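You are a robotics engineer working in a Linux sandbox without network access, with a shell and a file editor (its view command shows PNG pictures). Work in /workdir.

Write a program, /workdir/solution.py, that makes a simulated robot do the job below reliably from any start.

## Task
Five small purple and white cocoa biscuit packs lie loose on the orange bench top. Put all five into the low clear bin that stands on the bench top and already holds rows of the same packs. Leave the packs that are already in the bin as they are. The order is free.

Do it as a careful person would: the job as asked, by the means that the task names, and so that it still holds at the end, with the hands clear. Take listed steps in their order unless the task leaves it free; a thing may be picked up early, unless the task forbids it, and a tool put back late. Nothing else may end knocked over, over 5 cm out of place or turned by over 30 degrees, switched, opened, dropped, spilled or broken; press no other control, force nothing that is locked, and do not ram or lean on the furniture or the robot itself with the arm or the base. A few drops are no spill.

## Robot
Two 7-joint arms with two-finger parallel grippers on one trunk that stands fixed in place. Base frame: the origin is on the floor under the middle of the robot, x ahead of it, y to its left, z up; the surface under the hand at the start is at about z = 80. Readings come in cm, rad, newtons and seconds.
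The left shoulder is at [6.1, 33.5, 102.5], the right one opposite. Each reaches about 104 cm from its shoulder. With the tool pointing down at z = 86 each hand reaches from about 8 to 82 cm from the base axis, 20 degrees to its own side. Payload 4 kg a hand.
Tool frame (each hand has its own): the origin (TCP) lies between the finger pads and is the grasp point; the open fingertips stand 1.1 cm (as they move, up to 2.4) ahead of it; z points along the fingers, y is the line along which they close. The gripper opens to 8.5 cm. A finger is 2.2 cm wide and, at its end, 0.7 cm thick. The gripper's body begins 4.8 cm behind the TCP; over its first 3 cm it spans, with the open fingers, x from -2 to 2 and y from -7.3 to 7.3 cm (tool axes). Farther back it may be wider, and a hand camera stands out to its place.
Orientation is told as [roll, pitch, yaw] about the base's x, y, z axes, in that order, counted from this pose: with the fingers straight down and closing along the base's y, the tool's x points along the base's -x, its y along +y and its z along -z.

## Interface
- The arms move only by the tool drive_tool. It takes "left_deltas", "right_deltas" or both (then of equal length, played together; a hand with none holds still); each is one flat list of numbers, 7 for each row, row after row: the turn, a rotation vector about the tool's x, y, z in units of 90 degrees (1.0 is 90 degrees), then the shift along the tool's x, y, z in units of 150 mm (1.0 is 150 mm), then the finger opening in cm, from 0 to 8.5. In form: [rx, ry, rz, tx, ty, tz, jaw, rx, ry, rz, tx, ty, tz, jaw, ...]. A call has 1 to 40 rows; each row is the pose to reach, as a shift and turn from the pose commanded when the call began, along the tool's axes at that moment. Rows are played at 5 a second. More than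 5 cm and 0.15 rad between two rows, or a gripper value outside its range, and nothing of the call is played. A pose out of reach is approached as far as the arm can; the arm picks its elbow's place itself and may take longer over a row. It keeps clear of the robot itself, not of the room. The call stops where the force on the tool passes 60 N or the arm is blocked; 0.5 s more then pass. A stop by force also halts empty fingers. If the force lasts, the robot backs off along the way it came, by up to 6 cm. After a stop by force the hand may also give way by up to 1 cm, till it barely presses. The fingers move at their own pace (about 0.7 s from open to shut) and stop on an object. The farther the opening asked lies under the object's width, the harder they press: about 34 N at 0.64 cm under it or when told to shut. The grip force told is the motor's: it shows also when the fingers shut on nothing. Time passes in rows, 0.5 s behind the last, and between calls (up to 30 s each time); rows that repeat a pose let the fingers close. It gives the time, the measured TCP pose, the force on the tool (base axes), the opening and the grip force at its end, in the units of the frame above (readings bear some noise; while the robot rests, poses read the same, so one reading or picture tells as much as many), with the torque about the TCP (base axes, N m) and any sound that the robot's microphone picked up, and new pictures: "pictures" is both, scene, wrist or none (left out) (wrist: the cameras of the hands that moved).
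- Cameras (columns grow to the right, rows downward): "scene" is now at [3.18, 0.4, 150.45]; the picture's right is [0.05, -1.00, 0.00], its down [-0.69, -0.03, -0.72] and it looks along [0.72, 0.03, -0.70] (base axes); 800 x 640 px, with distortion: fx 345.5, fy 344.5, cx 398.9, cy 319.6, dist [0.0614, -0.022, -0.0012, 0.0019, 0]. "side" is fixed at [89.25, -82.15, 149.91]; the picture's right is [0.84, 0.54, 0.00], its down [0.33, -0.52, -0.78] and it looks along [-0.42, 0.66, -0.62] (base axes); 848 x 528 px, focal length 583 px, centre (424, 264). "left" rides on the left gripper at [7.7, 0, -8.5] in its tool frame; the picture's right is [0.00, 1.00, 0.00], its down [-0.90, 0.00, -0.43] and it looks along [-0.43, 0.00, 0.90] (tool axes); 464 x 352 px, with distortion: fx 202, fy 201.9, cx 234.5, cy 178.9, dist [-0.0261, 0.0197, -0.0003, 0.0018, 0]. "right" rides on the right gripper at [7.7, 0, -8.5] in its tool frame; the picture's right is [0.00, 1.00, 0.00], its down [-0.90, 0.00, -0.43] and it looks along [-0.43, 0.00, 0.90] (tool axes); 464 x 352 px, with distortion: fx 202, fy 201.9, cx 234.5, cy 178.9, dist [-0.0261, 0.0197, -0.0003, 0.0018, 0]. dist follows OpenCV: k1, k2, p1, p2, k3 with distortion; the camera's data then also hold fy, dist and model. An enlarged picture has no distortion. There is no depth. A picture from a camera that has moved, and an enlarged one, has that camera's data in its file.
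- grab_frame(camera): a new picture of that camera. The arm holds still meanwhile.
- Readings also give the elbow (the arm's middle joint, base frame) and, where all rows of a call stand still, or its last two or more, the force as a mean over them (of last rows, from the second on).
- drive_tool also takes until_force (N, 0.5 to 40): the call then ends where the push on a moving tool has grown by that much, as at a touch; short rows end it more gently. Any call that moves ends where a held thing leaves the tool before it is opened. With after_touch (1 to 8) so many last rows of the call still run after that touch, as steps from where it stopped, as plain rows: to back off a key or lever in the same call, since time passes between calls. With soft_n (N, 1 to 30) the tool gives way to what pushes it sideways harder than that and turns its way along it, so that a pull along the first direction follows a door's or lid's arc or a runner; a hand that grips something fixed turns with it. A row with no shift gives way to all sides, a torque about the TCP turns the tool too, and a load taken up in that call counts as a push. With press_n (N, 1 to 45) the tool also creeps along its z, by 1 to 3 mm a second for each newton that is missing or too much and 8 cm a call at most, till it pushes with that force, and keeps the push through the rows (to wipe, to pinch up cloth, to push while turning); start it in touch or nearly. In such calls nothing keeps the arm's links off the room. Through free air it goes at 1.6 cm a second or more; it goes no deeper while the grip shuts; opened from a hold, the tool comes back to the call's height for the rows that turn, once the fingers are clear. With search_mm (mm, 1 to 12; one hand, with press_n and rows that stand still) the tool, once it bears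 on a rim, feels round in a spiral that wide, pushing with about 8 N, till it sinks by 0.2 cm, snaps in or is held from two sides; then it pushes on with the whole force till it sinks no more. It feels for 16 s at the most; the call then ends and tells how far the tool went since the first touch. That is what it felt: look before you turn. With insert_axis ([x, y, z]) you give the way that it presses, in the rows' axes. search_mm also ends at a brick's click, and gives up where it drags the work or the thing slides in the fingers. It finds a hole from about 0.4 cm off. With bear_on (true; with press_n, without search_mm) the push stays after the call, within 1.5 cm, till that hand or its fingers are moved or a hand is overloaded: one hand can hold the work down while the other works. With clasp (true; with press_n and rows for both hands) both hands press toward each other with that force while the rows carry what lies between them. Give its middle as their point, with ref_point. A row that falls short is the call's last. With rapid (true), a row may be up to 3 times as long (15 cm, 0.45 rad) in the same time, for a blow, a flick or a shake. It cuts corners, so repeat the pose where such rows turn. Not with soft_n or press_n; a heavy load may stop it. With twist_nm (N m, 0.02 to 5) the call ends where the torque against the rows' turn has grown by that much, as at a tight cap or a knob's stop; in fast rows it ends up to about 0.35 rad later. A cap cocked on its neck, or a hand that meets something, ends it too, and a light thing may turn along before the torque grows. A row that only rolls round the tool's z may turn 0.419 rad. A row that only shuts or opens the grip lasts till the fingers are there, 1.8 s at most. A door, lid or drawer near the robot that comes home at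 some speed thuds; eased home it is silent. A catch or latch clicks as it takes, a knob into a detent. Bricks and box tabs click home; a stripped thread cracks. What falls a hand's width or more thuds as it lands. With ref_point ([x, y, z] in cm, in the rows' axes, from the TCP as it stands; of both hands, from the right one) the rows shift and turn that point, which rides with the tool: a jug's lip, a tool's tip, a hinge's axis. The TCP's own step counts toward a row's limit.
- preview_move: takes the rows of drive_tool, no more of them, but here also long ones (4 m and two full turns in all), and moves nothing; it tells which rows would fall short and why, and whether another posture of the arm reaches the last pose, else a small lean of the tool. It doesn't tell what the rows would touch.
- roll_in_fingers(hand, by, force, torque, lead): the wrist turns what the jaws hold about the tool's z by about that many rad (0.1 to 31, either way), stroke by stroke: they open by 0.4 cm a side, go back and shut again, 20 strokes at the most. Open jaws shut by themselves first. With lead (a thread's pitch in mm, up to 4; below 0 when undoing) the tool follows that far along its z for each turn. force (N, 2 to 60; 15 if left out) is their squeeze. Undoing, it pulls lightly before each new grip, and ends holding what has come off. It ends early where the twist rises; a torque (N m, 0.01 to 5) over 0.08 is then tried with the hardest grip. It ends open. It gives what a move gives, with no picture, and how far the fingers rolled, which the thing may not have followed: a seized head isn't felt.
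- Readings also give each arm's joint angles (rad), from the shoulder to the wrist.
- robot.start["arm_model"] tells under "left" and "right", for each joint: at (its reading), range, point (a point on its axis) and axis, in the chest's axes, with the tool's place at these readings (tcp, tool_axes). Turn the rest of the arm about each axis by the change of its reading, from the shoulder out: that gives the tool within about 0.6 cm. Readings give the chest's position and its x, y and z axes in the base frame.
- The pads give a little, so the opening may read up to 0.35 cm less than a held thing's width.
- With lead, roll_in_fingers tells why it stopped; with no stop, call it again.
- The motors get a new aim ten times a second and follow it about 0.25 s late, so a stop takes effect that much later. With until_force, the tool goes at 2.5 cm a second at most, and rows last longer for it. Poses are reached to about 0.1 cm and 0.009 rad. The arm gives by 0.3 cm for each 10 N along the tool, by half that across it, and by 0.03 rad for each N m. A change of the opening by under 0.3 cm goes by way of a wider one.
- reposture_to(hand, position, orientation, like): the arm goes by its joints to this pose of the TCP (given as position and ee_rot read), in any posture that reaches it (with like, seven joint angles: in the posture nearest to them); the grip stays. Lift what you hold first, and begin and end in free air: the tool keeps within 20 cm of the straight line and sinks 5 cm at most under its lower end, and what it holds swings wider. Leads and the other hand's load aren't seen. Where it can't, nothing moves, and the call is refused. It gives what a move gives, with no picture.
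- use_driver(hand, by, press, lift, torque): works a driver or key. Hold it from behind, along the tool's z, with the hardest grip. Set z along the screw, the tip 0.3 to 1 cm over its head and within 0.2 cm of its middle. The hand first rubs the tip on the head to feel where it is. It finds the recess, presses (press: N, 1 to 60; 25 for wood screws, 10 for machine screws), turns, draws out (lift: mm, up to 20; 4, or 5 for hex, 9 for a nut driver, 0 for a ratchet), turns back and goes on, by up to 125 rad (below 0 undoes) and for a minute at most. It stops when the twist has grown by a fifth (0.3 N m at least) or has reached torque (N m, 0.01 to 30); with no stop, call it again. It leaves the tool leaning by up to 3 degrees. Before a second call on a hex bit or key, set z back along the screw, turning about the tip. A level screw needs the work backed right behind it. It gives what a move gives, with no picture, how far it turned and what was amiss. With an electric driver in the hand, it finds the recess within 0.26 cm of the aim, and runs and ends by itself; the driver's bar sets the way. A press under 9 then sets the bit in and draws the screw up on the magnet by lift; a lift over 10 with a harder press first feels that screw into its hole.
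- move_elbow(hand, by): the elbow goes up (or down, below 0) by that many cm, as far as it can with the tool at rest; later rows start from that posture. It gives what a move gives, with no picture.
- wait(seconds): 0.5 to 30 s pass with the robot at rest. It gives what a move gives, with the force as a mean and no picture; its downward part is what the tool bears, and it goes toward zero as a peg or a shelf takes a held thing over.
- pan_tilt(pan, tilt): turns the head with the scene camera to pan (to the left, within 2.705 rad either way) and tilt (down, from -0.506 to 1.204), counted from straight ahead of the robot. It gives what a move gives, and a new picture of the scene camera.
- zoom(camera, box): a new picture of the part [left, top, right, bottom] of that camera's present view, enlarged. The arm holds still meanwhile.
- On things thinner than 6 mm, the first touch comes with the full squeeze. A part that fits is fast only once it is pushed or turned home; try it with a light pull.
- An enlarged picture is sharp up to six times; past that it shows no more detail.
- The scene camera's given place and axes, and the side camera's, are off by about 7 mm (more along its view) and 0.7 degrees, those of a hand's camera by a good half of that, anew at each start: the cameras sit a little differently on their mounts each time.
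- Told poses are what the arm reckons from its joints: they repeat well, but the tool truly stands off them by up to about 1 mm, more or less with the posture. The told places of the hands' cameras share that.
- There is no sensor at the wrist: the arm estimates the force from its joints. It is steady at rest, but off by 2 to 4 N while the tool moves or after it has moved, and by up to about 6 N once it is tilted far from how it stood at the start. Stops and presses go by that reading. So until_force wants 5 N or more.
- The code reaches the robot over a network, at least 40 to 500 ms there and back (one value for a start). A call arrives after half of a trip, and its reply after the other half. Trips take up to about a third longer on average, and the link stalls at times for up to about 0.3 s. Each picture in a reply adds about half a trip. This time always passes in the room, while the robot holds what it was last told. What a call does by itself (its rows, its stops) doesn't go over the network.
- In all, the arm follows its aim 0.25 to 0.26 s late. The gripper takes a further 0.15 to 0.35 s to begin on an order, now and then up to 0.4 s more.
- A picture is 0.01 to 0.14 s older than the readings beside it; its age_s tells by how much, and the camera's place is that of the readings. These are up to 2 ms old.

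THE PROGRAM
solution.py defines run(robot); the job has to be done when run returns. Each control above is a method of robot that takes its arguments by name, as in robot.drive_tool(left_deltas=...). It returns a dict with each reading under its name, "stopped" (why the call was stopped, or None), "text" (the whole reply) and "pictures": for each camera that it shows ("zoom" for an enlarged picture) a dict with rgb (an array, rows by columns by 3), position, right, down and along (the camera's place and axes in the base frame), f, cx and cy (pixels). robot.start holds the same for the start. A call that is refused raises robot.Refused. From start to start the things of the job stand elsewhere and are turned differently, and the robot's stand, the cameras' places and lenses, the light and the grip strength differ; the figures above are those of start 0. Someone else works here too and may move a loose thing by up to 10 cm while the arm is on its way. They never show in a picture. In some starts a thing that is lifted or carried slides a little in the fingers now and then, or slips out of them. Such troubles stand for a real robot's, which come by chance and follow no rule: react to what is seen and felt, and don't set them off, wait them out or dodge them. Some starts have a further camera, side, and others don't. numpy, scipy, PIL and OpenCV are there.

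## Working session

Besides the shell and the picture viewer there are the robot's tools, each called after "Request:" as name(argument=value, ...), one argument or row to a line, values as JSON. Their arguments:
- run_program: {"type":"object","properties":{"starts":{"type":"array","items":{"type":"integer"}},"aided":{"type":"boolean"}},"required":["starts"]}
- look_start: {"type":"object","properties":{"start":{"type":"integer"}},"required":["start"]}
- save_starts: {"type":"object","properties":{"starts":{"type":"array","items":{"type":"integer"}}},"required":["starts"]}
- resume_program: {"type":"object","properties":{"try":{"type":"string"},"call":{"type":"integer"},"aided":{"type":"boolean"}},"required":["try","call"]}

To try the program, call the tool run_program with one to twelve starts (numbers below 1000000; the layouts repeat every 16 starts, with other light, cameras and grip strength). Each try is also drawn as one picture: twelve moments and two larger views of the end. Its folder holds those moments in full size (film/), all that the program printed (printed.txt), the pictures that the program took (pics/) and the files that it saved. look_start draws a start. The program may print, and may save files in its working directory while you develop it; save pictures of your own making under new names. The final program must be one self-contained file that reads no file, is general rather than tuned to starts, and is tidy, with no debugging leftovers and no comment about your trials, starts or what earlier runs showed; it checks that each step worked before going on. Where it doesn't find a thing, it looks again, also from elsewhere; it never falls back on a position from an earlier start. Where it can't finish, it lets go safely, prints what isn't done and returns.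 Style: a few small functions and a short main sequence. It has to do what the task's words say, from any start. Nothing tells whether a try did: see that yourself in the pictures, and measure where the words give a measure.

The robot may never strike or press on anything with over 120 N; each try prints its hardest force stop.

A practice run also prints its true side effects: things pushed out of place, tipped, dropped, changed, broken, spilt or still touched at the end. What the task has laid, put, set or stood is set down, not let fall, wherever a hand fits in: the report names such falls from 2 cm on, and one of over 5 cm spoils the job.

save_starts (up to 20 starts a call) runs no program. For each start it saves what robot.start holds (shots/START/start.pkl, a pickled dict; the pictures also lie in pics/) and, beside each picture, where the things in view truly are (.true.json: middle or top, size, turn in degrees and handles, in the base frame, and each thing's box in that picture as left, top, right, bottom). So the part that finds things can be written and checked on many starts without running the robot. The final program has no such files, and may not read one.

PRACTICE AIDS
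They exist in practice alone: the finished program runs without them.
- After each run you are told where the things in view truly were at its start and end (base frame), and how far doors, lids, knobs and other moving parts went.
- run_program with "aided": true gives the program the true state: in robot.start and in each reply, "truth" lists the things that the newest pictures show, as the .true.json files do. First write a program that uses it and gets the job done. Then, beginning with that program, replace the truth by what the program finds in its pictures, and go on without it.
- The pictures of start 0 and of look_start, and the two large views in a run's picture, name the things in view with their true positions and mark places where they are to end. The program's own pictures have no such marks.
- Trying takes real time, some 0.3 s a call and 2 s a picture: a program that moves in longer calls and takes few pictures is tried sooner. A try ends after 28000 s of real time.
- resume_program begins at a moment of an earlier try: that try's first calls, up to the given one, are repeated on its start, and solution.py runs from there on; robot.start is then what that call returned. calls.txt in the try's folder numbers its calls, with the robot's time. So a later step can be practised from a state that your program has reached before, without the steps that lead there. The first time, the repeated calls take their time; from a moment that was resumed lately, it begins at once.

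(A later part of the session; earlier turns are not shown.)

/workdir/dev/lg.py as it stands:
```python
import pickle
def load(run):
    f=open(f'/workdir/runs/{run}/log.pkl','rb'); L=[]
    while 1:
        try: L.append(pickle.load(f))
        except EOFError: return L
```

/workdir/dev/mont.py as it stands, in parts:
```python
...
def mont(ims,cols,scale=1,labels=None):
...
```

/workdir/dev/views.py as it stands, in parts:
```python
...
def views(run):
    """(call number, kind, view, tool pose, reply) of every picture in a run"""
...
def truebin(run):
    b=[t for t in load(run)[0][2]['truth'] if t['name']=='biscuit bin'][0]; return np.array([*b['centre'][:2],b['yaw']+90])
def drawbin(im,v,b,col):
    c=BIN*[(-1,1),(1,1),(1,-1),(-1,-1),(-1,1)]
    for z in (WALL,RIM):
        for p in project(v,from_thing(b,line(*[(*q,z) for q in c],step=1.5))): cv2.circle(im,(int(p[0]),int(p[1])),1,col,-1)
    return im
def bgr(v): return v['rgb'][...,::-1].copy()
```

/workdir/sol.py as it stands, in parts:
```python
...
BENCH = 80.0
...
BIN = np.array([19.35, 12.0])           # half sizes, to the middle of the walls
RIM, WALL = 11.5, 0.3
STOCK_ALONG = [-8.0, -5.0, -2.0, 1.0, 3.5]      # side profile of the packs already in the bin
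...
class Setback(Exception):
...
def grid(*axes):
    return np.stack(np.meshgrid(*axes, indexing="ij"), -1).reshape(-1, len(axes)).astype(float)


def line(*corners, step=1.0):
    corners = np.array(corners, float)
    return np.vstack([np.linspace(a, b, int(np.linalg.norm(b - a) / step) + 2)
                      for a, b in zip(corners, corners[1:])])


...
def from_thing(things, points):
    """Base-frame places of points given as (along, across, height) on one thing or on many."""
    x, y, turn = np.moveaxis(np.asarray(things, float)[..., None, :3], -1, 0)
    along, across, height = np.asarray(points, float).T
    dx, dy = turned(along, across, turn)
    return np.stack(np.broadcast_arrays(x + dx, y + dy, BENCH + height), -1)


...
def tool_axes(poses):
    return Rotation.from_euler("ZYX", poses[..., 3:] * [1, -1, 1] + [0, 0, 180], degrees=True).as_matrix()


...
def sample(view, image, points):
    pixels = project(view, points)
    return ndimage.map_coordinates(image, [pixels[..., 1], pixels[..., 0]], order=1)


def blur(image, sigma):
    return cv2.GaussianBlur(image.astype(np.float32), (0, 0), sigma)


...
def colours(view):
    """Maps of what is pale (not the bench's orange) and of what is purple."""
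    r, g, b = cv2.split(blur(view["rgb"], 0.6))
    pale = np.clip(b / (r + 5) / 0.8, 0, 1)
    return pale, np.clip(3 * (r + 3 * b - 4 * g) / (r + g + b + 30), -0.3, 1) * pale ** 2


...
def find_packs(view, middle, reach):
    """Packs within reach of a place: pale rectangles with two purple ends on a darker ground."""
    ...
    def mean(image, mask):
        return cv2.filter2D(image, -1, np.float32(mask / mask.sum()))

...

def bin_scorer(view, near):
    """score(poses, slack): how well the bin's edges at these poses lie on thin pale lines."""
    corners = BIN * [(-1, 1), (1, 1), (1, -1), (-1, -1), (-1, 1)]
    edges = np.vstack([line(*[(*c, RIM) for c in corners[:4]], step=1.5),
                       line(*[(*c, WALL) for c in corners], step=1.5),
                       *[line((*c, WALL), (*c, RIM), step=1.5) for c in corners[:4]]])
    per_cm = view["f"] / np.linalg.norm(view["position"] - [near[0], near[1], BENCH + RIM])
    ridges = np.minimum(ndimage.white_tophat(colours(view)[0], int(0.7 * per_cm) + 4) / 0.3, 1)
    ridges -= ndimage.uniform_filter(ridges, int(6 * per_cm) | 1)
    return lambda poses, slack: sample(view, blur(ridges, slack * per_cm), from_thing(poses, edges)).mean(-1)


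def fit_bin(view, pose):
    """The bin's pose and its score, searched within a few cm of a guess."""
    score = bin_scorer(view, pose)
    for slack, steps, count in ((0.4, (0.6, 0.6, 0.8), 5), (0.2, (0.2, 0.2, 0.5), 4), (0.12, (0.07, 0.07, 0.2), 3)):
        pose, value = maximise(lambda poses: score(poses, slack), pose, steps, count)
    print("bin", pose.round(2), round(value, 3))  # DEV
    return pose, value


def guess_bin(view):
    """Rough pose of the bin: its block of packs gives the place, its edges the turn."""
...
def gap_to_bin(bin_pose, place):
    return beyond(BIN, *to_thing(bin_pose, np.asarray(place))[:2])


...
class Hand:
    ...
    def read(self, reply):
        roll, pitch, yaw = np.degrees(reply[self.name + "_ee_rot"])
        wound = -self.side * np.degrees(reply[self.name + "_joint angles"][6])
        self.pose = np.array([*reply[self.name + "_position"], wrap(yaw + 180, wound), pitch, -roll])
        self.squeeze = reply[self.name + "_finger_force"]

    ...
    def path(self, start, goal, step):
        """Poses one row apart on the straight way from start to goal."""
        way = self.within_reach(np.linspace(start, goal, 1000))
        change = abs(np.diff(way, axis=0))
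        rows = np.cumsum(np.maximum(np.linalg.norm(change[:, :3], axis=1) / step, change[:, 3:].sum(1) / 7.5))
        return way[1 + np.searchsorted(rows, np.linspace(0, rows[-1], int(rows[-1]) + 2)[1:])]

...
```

View /workdir/v/a.png

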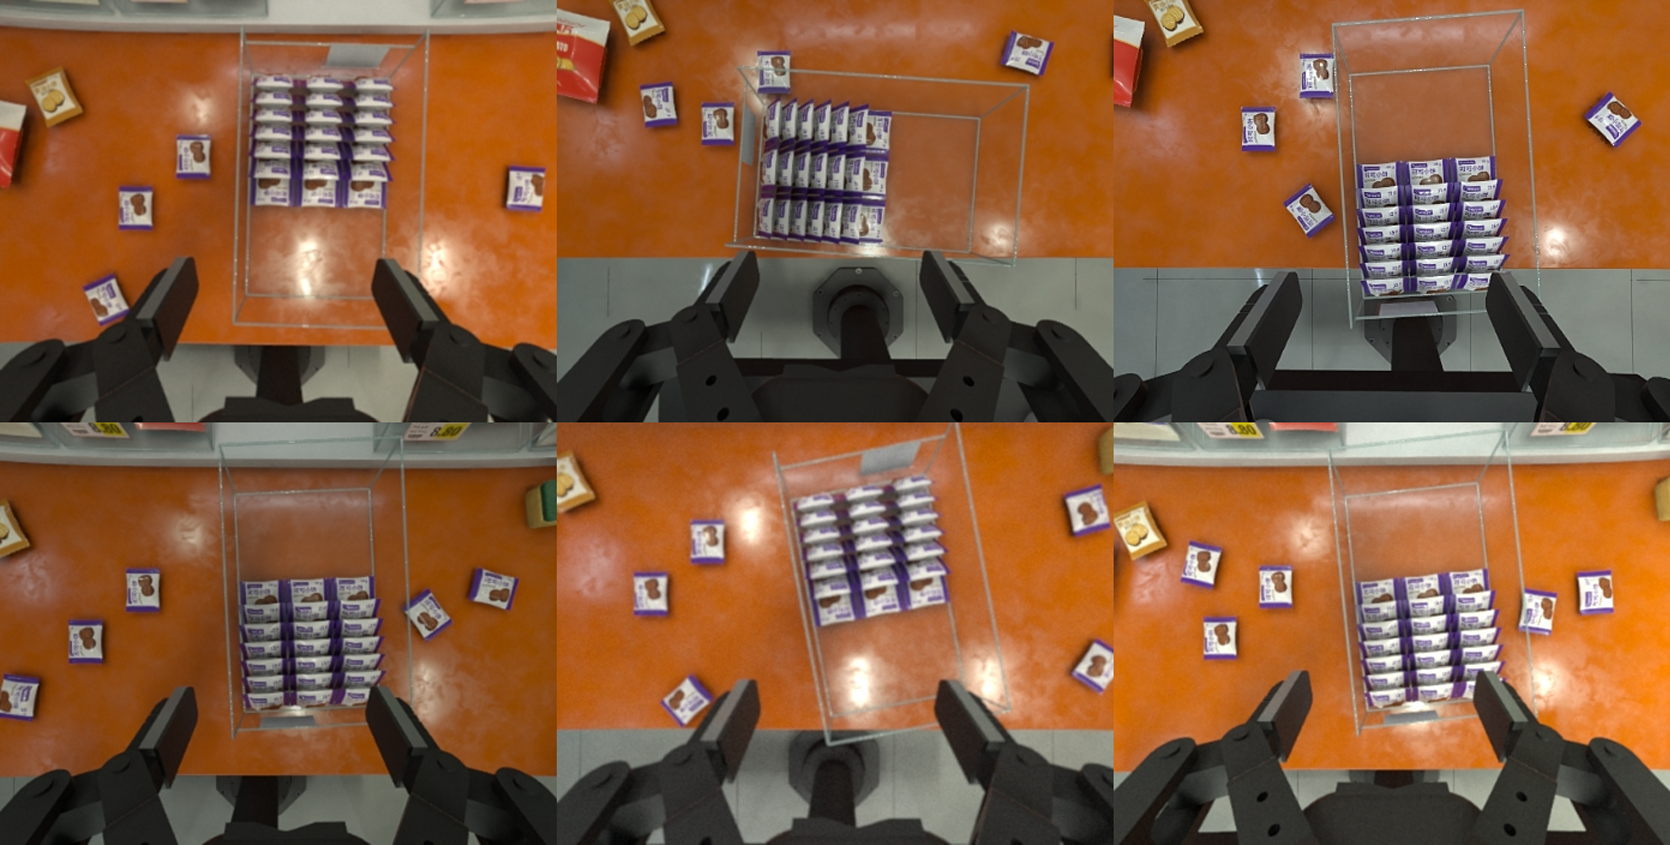

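```bash
cd /workdir && python3 - <<'E'
import sys; sys.path.insert(0,'/workdir/dev')
from views import *
np.set_printoptions(linewidth=200,suppress=True)
ims=[]
for n in (6,10):
    run=f'009_start{n}'; b=truebin(run)
    i,k,v,p,r=[x for x in views(run) if x[3] is not None and abs(x[3][2]-112)<1 and x[0]>5][0]
    sc=bin_scorer(v,b)
    for slack in (.4,.2,.12):
        o=[]
        for a in np.arange(-4,3.1,.3):
            g=grid([a],np.arange(-.6,.61,.1),np.arange(-1,1.1,.2)); P=np.c_[from_thing(b,g*[1,1,0])[:,:2],b[2]+g[:,2]]; o.append(sc(P,slack).max())
        print(n,slack,np.round(np.array(o)*100).astype(int))
    per_cm=v['f']/np.linalg.norm(v['position']-[b[0],b[1],91.5]); pale=colours(v)[0]
    rid=np.minimum(ndimage.white_tophat(pale,int(.7*per_cm)+4)/.3,1)
    ims+=[drawbin(bgr(v),v,b,(0,255,0)),np.uint8(pale*255),np.uint8(rid*255)]
cv2.imwrite('v/a.png',mont(ims,3,1.3))
E
```

```text
6 0.4 [10 10 11 11 11 11 10 10 10 10 11 12 12 12 12 11 11 11 10 10 10 10 10 10]
6 0.2 [14 15 17 18 17 15 15 15 15 15 15 17 20 20 18 17 16 16 16 15 15 16 16 16]
6 0.12 [16 17 19 21 20 17 17 17 17 17 17 20 23 24 21 19 19 19 18 18 18 18 18 18]
10 0.4 [ 7  8  8  9  9  9  9  8  8  8  9  9 10  9  9  9  8  8  8  8  8  7  7  7]
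10 0.2 [ 9 10 11 12 12 12 11 10 10 11 12 13 13 12 12 12 11 11 11 10 10 10 10 10]
10 0.12 [10 11 12 13 14 13 12 11 11 12 13 14 14 14 14 13 12 12 11 11 11 10 10 11]
```

View /workdir/v/a.png

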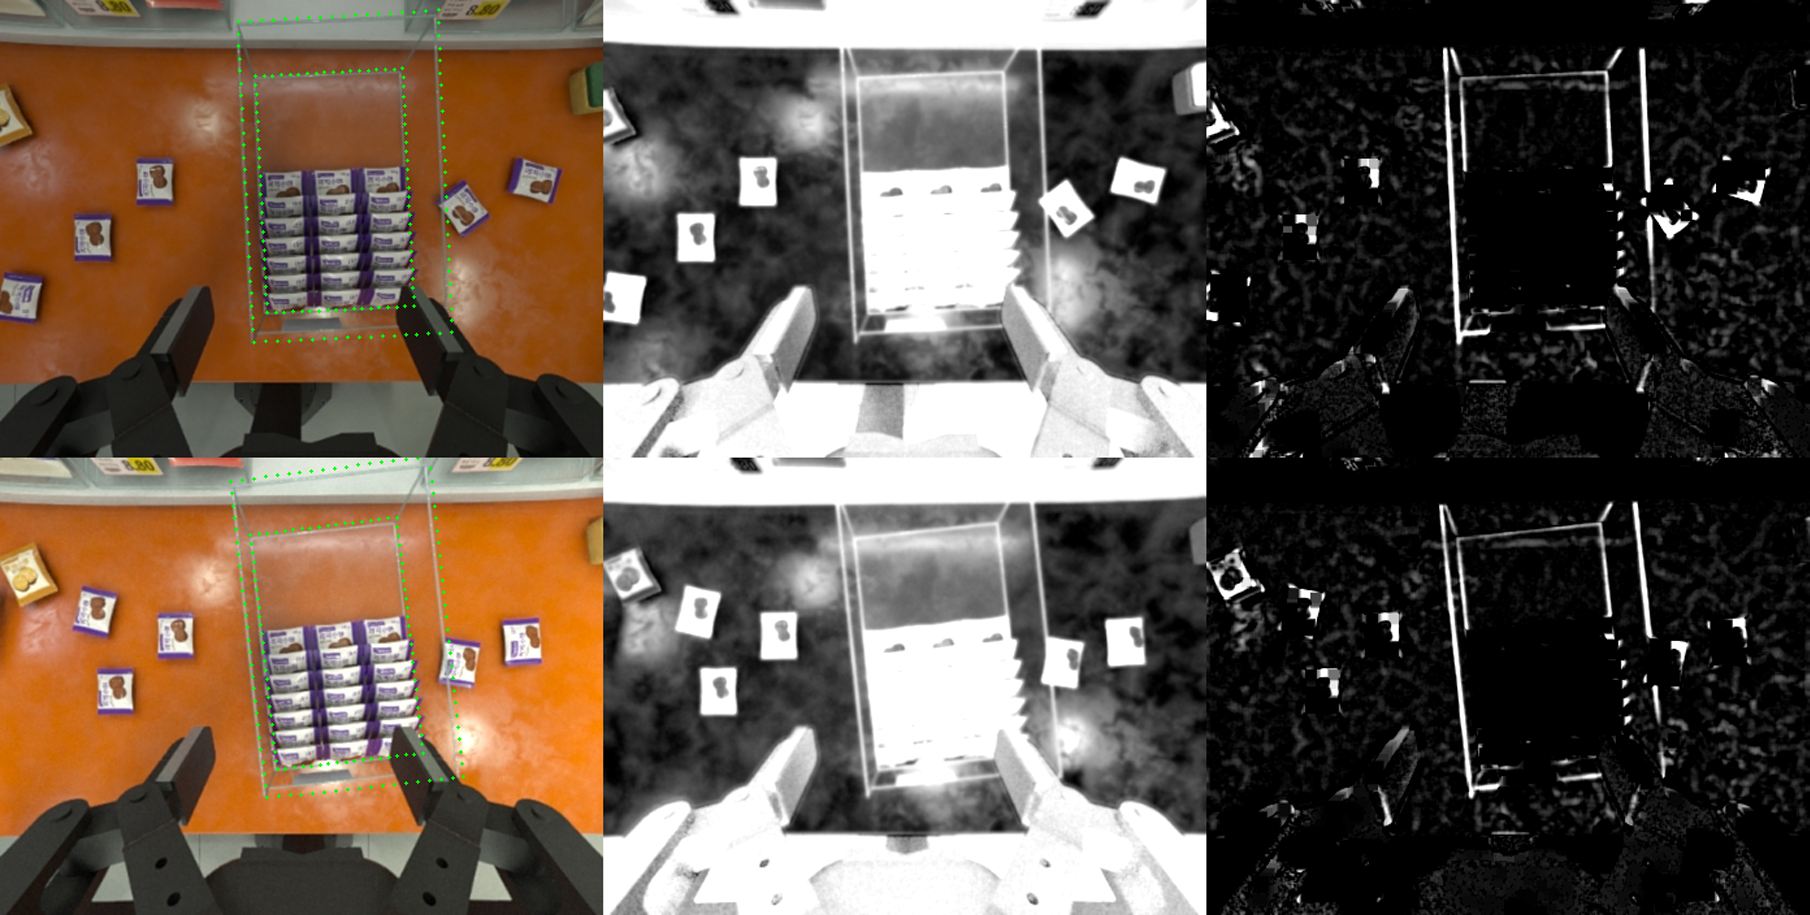

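```bash
cd /workdir && python3 - <<'E'
s=open('sol.py').read()
a=s.index("def bin_scorer"); b=s.index("def fit_bin")
s=s[:a]+'''def bin_scorer(view, near):
    """score(poses, slack): how well the bin's edges lie on thin pale lines and its rows end where they should."""
    corners = BIN * [(-1, 1), (1, 1), (1, -1), (-1, -1), (-1, 1)]
    edges = np.vstack([line(*[(*c, RIM) for c in corners[:4]], step=1.5),
                       line(*[(*c, LOW_RIM) for c in corners[3:]], step=1.5),
                       line(*[(*c, WALL) for c in corners], step=1.5),
                       *[line((*c, WALL), (*c, RIM), step=1.5) for c in corners[:4]]])
    last_row, floor = (grid([STOCK_ALONG[-1] + shift], range(-10, 11, 2), [1.5]) for shift in (-0.7, 0.7))
    pale = colours(view)[0]
    per_cm = view["f"] / np.linalg.norm(view["position"] - [near[0], near[1], BENCH + RIM])
    ridges = np.minimum(ndimage.white_tophat(pale, int(0.7 * per_cm) + 4) / 0.3, 1)
    ridges -= ndimage.uniform_filter(ridges, int(6 * per_cm) | 1)

    def score(poses, slack):
        on_edges, on_row, on_floor = (sample(view, blur(image, slack * per_cm), from_thing(poses, points)).mean(-1)
                                      for image, points in ((ridges, edges), (pale, last_row), (pale, floor)))
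        return on_edges + 0.1 * (on_row - on_floor)

    return score


'''+s[b:]
s=s.replace("RIM, WALL = 11.5, 0.3","RIM, LOW_RIM, WALL = 11.5, 8.5, 0.3")
open('sol.py','w').write(s)
E
cat > dev/t_bin.py <<'E'
import sys,io,contextlib,time; sys.path.insert(0,'/workdir/dev')
from views import *
np.set_printoptions(linewidth=200,suppress=True)
def q(f,*a):
    with contextlib.redirect_stdout(io.StringIO()): return f(*a)
for run in sys.argv[1:]:
    run=run.split('/')[-1]; b=truebin(run); V=list(views(run)); L=load(run)
    i,k,v,p,r=[x for x in V if x[3] is not None and abs(x[3][2]-112)<1 and x[0]>5][0]
    sc=bin_scorer(v,b); o=[]
    for a in np.arange(-4.2,4.3,.3):
        g=grid([a],np.arange(-.6,.61,.1),np.arange(-1,1.1,.2)); P=np.c_[from_thing(b,g*[1,1,0])[:,:2],b[2]+g[:,2]]; o.append(sc(P,.4).max())
    print(run,np.round(np.array(o)*100).astype(int))
    print('  hand',[(q(fit_bin,v,b+np.random.uniform(-2,2,3))[0]-b).round(1).tolist() for _ in range(4)], round(q(fit_bin,v,b)[1],2))
    Z=[x for x in V if x[1]=='zoom' and L[x[0]][1]['box'][2]-L[x[0]][1]['box'][0]<320]
    t=time.time(); print('  head',[((f-b).round(1).tolist(),round(float(s),2)) for f,s in (q(fit_bin,x[2],b) for x in Z)], round((time.time()-t)/len(Z),2))
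E
python3 dev/t_bin.py runs/009_*
```

```text
009_start1 [11  9  8  6  6  6  7  7  8  9 10 13 17 20 20 19 16 12 10  9  8  7  7  7  7  7  8  9 10]
  hand [[0.1, -0.1, -0.3], [0.2, -0.1, -0.2], [0.1, -0.2, -0.3], [0.1, -0.1, -0.3]] 0.34
  head [([1.1, 1.1, 0.3], 0.52), ([1.1, 1.1, 0.3], 0.51), ([1.1, 1.1, 0.3], 0.48), ([1.1, 1.1, 0.3], 0.47), ([1.1, 1.0, 0.1], 0.4), ([1.1, 1.1, 0.3], 0.41), ([1.1, 1.1, 0.3], 0.45)] 0.17
009_start10 [ 7  7  7  8  8  8  7  7  7  8  9 11 12 13 14 13 11  9  8  7  7  7  7  7  7  7  7  6  6]
  hand [[0.0, 0.2, -0.4], [0.1, 0.2, -0.4], [0.1, 0.2, -0.2], [0.0, 0.2, -0.4]] 0.2
  head [([-0.7, 0.5, -0.2], 0.36), ([-0.7, 0.6, -0.2], 0.36), ([-0.7, 0.6, -0.2], 0.34), ([-0.7, 0.6, -0.2], 0.34), ([-0.7, 0.6, -0.2], 0.33), ([-0.7, 0.6, -0.2], 0.34), ([-0.7, 0.5, -0.2], 0.25), ([-0.7, 0.6, -0.2], 0.31)] 0.15
009_start2 [ 7  8  8  8  8  7  7  7  7  8  9 12 16 20 21 18 15 11  8  7  6  6  7  7  8  8  7  7  7]
  hand [[-0.1, 0.1, -0.2], [-0.1, 0.1, -0.1], [-0.1, 0.1, -0.1], [-0.1, 0.1, -0.1]] 0.35
  head [([-0.3, -0.4, 0.3], 0.58), ([-0.3, -0.4, 0.3], 0.58), ([-0.3, -0.4, 0.2], 0.41), ([-0.3, -0.4, 0.2], 0.34), ([-0.3, -0.4, 0.4], 0.4), ([-0.3, -0.4, 0.3], 0.52), ([-0.3, -0.4, 0.3], 0.47), ([-0.3, -0.4, 0.3], 0.52)] 0.1
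009_start3 [ 7  7  6  6  6  6  7  7  7  9 11 15 18 18 16 14 11  9  8  8  7  7  7  7  7  7  7  7  7]
  hand [[-0.4, -0.1, -0.6], [-0.4, -0.1, -0.5], [-0.4, -0.1, -0.5], [-0.4, -0.1, -0.4]] 0.34
  head [([-0.2, 0.0, -0.5], 0.45), ([-0.1, 0.0, -0.5], 0.43), ([-0.1, 0.0, -0.5], 0.43), ([-0.1, 0.0, -0.5], 0.42), ([-0.1, 0.0, -0.5], 0.4), ([-0.1, 0.0, -0.5], 0.41), ([-0.1, 0.0, -0.5], 0.41)] 0.11
009_start6 [10 10 10 10  9  9  8  8  9  9 10 12 15 17 17 16 14 12 10 10  9  9 10 10  9  9  9  9  8]
  hand [[-0.1, 0.4, 0.1], [-0.1, 0.3, -0.0], [-0.1, 0.4, 0.1], [-0.1, 0.3, 0.1]] 0.29
  head [([-0.9, -0.1, -0.8], 0.25), ([-0.9, -0.1, -0.8], 0.23), ([-0.9, -0.1, -0.8], 0.22), ([-0.9, -0.1, -0.8], 0.24), ([-0.9, -0.1, -0.8], 0.25), ([-0.9, -0.1, -0.8], 0.2), ([-0.9, -0.1, -0.8], 0.24)] 0.1
009_start9 [11 11 10  9  8  8  9  9 10 10 11 11 13 15 16 17 17 15 12 11 10  9  9  9  8  8  8  8  9]
  hand [[-0.5, 0.0, -0.3], [-0.4, 0.0, -0.3], [-0.4, 0.0, -0.2], [-0.4, 0.0, -0.2]] 0.26
  head [([-1.4, 1.5, -0.6], 0.27), ([-1.4, 1.5, -0.3], 0.24), ([-1.4, 1.6, -0.1], 0.24), ([-1.4, 1.5, -0.5], 0.19), ([-1.3, 1.4, -0.8], 0.19), ([-1.4, 1.5, -0.3], 0.2), ([-1.4, 1.5, -0.6], 0.21)] 0.11
```

```bash
cd /workdir && python3 - <<'E'
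import sys; sys.path.insert(0,'/workdir/dev')
from views import *
ims=[]; lab=[]
for n in (1,2,3,6,9,10):
    run=f'009_start{n}'; V=list(views(run)); ims.append(cv2.resize(bgr(V[-1][2]),(600,400))); lab.append(n)
    L=load(run); print(n,[ (round(r[h+'_width'],1),r[h+'_finger_force']) for k,kw,r in L if k=='drive_tool' for h in ('left','right') if h+'_deltas' in kw and r[h+'_width']<5])
cv2.imwrite('v/a.png',mont(ims,3,1,lab))
E
```

```text
1 [(3.0, 1.5), (3.0, 1.4), (3.0, 0.9), (3.0, 0.9), (3.0, 1.4), (2.8, 1.7), (2.8, 1.0), (2.8, 0.8), (2.8, 0.9), (2.8, 0.8), (2.8, 1.3), (2.8, 0.8), (2.8, 0.8), (2.8, 1.3), (2.8, 0.5), (3.0, 1.7), (3.0, 1.0), (3.0, 1.2), (3.0, 1.2), (3.0, 0.5), (2.8, 1.3), (2.8, 1.0), (2.8, 1.0), (2.8, 1.0), (2.8, 1.5)]
2 [(3.0, 1.3), (3.0, 0.5), (3.0, 0.4), (2.4, 1.6), (2.4, 0.7), (2.4, 1.6), (3.0, 1.1), (3.0, 0.6), (3.0, 0.6), (3.0, 0.4), (3.0, 1.0), (4.0, 1.2), (4.0, 0.7), (4.0, 1.4), (4.0, 1.1), (4.0, 1.1), (3.0, 1.6), (3.0, 0.3), (2.5, 0.8), (2.5, 0.4), (1.7, 2.8), (1.7, 2.7), (1.7, 2.1), (3.0, 1.3), (3.0, 1.1), (3.0, 0.9), (3.0, 1.1), (3.0, 1.5)]
3 [(3.0, 1.2), (3.0, 1.6), (3.0, 1.2), (3.0, 0.9), (3.0, 1.5), (2.8, 2.0), (2.7, 1.3), (2.7, 1.2), (2.7, 1.1), (2.7, 1.0), (3.0, 1.1), (3.0, 0.7), (3.0, 1.1), (3.0, 0.8), (3.0, 0.8), (3.0, 1.1), (3.0, 0.3), (2.4, 1.2), (2.4, 1.9), (2.4, 1.0), (2.4, 1.0), (3.7, 1.9), (3.7, 1.2), (3.7, 1.4), (3.7, 1.0), (3.7, 1.0)]
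6 [(3.0, 1.0), (3.0, 0.5), (3.0, 1.1), (3.0, 0.5), (3.0, 1.3), (3.0, 1.7), (3.0, 1.1), (3.0, 1.2), (3.0, 0.8), (3.0, 0.9), (2.8, 2.0), (2.8, 1.3), (2.8, 1.4), (2.8, 1.2), (2.8, 0.8), (3.0, 1.3), (3.0, 0.9), (3.0, 1.1), (3.0, 0.5), (3.0, 0.8), (3.0, 1.0), (3.0, 0.8), (3.0, 0.9), (3.0, 1.0), (3.0, 0.4), (2.2, 1.7)]
9 [(3.0, 1.8), (2.9, 0.7), (2.9, 0.5), (2.9, 1.2), (2.9, 0.7), (2.9, 1.6), (2.9, 0.4), (2.3, 0.8), (2.3, 1.4), (2.3, 1.1), (2.3, 1.5), (3.0, 1.5), (3.0, 0.5), (3.0, 0.7), (3.0, 1.0), (3.0, 1.0), (2.8, 1.4), (3.0, 0.8), (3.0, 0.9), (3.0, 0.7), (3.0, 0.8), (3.0, 1.0), (3.0, 1.2), (3.0, 1.0), (3.0, 0.5), (3.0, 0.7)]
10 [(3.0, 1.3), (3.0, 0.3), (2.4, 1.0), (2.4, 1.1), (2.4, 1.2), (2.4, 2.0), (3.0, 1.4), (3.0, 1.0), (3.0, 0.2), (2.4, 0.9), (2.4, 0.7), (2.4, 1.8), (3.0, 1.2), (3.0, 1.1), (3.0, 1.2), (3.0, 0.6), (3.0, 0.8), (2.8, 1.7), (2.8, 0.9), (2.8, 1.5), (2.8, 0.8), (2.8, 0.6), (2.8, 1.6), (2.8, 0.9), (2.8, 0.5), (2.8, 1.4), (2.8, 1.8)]
```

View /workdir/v/a.png

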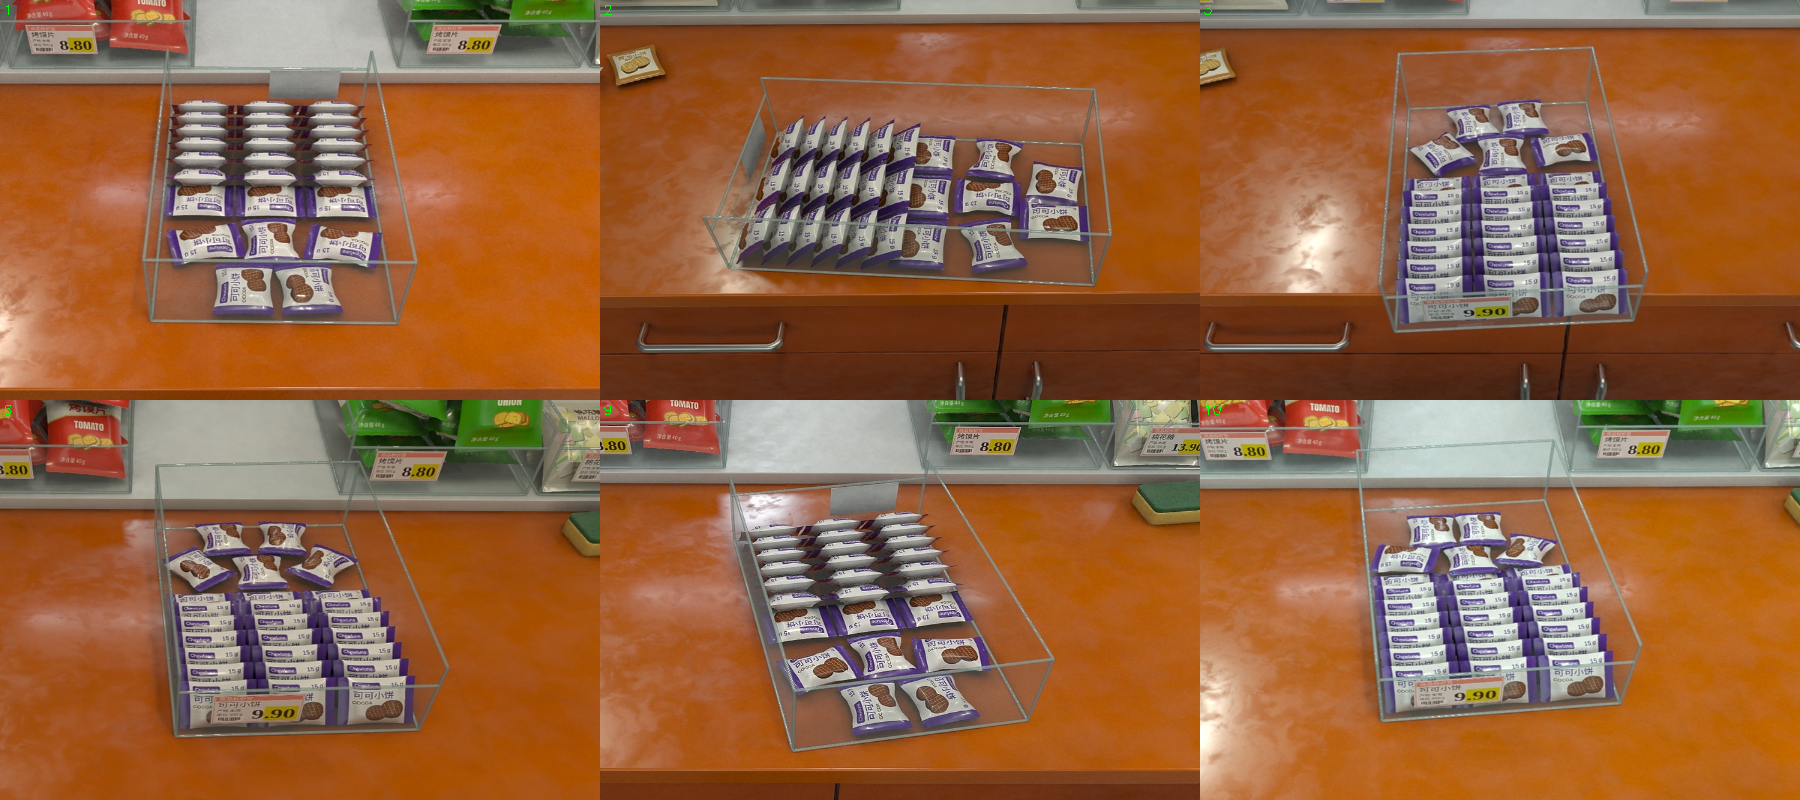

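```bash
cd /workdir && cat > dev/t_slide.py <<'E'
import sys; sys.path.insert(0,'/workdir/dev')
from views import *
for run in sys.argv[1:]:
    run=run.split('/')[-1]; L=load(run); o=[]
    for i,k,v,p,r in views(run):
        if p is None or i<3: continue
        w=[x[2] for x in L[:i] if 'left_width' in x[2]][-1][k+'_width']
        if w<5:
            c=np.array([t['centre'] for t in r['truth'] if 'corners' in t] or [[0,0,0]]); d=(c-p[:3])@tool_axes(p); o.append((i,d[np.linalg.norm(d,axis=1).argmin()].round(1).tolist()))
    print(run,' '.join(f'{i}:{a},{c}' for i,(a,b,c) in o))
E
python3 dev/t_slide.py runs/009_*
cat > dev/t_det.py <<'E'
import sys,inspect; sys.path.insert(0,'/workdir/dev')
from views import *
src=inspect.getsource(find_packs); src=re.sub(r'best > [\w.]+\)','best > 0.12)',src); exec(src,sol.__dict__)
for run in sys.argv[1:]:
    run=run.split('/')[-1]; L=load(run); b=truebin(run); T=[];F=[];I=[]; ys=[45,0,-45]
    for i,k,v,p,r in views(run):
        if k=='zoom':
            w=L[i][1]['box']; 
            if w[2]-w[0]<330: continue
            mid=(65,45 if w[0]<50 else -45 if w[2]>750 else 0); reach=38
        else:
            if i<3 or [x[2] for x in L[:i] if 'left_width' in x[2]][-1][k+'_width']<7: continue
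            mid=p[:2]+[9*(p[2]>105),0]; reach=35 if p[2]>105 else 15
        known=np.array([t['centre'] for x in L[max(0,i-8):i+8]+L[:1] for t in x[2].get('truth',[]) if t['name'].startswith('cocoa') and t['centre'][2]<82])
        for q in sol.find_packs(v,mid,reach):
            if gap_to_bin(b,q)<1.5: continue
            (T if np.linalg.norm(known[:,:2]-q[:2],axis=1).min()<3.5 else F).append((round(float(q[3]),2),i,k[0],int(q[0]),int(q[1])))
    print(run,'true',sorted(T)[:5],'\n     false',sorted(F)[::-1][:5])
E
time python3 dev/t_det.py runs/009_*
```

```text
009_start1 21:-0.1,1.5 24:-0.1,1.5 27:-0.2,1.5 39:-0.0,1.5 42:-0.1,1.4 45:-0.1,1.4 57:-0.0,1.4 60:-0.0,1.4 63:-0.0,1.4 76:-0.3,1.5 79:-0.2,1.5 82:-0.2,1.4 94:-0.0,1.4 97:-0.1,1.7 100:-0.1,1.7
009_start10 31:-0.1,1.8 35:-0.1,1.9 38:-0.0,1.7 50:0.1,1.8 53:0.1,1.8 57:0.1,1.9 69:0.1,1.9 72:0.1,1.8 75:-0.0,1.7 88:0.1,1.7 91:0.1,1.8 94:0.0,1.8 106:0.0,1.8 109:0.2,1.8 112:0.1,1.6
009_start2 31:0.0,1.4 34:0.0,1.5 38:0.1,1.3 50:-1.0,1.4 53:-1.0,1.5 56:-1.1,1.3 68:0.0,1.4 71:0.1,1.4 74:-0.0,1.4 87:0.0,1.6 91:-0.0,1.5 95:0.1,1.5 107:0.1,1.5 110:0.1,1.5 113:0.1,1.6
009_start3 22:-0.1,1.7 25:-0.1,1.7 28:-0.1,1.7 40:-0.1,1.5 43:-0.1,1.6 46:-0.1,1.5 59:-0.0,1.5 62:0.1,1.5 65:0.0,1.3 77:0.1,1.4 81:-0.0,1.5 84:-0.1,1.5 96:-0.1,1.9 99:-0.1,1.9 102:-0.1,1.7
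009_start6 21:0.0,2.0 24:-0.2,2.0 27:-0.1,1.9 39:0.1,1.9 42:0.0,1.9 45:0.0,1.9 57:0.2,1.8 60:0.1,1.9 63:0.0,1.8 76:0.0,1.9 79:0.1,2.0 82:0.0,2.0 94:0.1,2.0 97:-0.0,1.9 100:0.0,1.8
009_start9 21:0.0,1.5 24:0.1,1.5 27:0.0,1.4 39:0.1,1.5 43:0.1,1.6 46:0.1,1.5 58:0.1,1.6 61:0.1,1.5 64:0.1,1.5 77:-0.1,1.5 80:-0.1,1.4 83:-0.0,1.4 97:-0.2,1.6 100:-0.3,1.8 103:-0.2,1.8
009_start1 true [(0.13, 16, 'l', 50, 28), (0.39, 16, 'l', 74, 14), (0.43, 71, 'r', 77, -54), (0.47, 69, 'r', 77, -54), (0.5, 50, 'l', 50, 29)] 
     false [(0.23, 107, 'z', 79, -68), (0.22, 9, 'z', 27, 38), (0.22, 8, 'z', 79, -68), (0.21, 106, 'z', 27, 38), (0.21, 89, 'r', 86, -69)]
009_start10 true [(0.19, 26, 'l', 72, 20), (0.23, 16, 'l', 73, 33), (0.24, 14, 'l', 74, 33), (0.24, 24, 'l', 70, 20), (0.39, 85, 'r', 65, -26)] 
     false [(0.22, 12, 'l', 94, 14), (0.22, 12, 'l', 93, -27), (0.21, 119, 'z', 72, -64), (0.21, 21, 'z', 72, -64), (0.21, 8, 'z', 72, -64)]
009_start2 true [(0.2, 16, 'l', 65, 29), (0.27, 45, 'l', 66, 29), (0.41, 12, 'l', 74, 20), (0.41, 43, 'l', 66, 29), (0.42, 9, 'z', 74, 19)] 
     false [(0.21, 120, 'z', 78, -65), (0.21, 21, 'z', 79, -65), (0.21, 8, 'z', 78, -65), (0.2, 120, 'z', 90, -65), (0.2, 21, 'z', 90, -65)]
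009_start3 true [(0.13, 12, 'l', 66, -27), (0.17, 52, 'l', 50, 22), (0.22, 54, 'l', 50, 22), (0.28, 54, 'l', 74, 19), (0.33, 12, 'l', 74, 19)] 
     false [(0.2, 109, 'z', 77, -64), (0.2, 8, 'z', 77, -64), (0.17, 109, 'z', 89, -64), (0.17, 107, 'z', 84, 43), (0.17, 8, 'z', 89, -64)]
009_start6 true [(0.13, 16, 'l', 67, 25), (0.2, 32, 'l', 56, 36), (0.27, 14, 'l', 65, 25), (0.34, 73, 'r', 74, -46), (0.38, 71, 'r', 75, -46)] 
     false [(0.24, 12, 'l', 99, 11), (0.23, 108, 'z', 76, -68), (0.23, 107, 'z', 27, 38), (0.23, 9, 'z', 27, 38), (0.23, 8, 'z', 76, -68)]
009_start9 true [(0.14, 16, 'l', 80, 20), (0.37, 6, 'z', 51, 24), (0.37, 9, 'z', 51, 24), (0.38, 7, 'z', 51, 24), (0.49, 6, 'z', 77, 20)] 
     false [(0.21, 110, 'z', 80, -62), (0.21, 8, 'z', 80, -62), (0.2, 90, 'r', 95, -50), (0.18, 110, 'z', 91, -61), (0.18, 90, 'r', 95, -54)]
real	1m12.351s
user	1m11.935s
sys	0m0.568s
```

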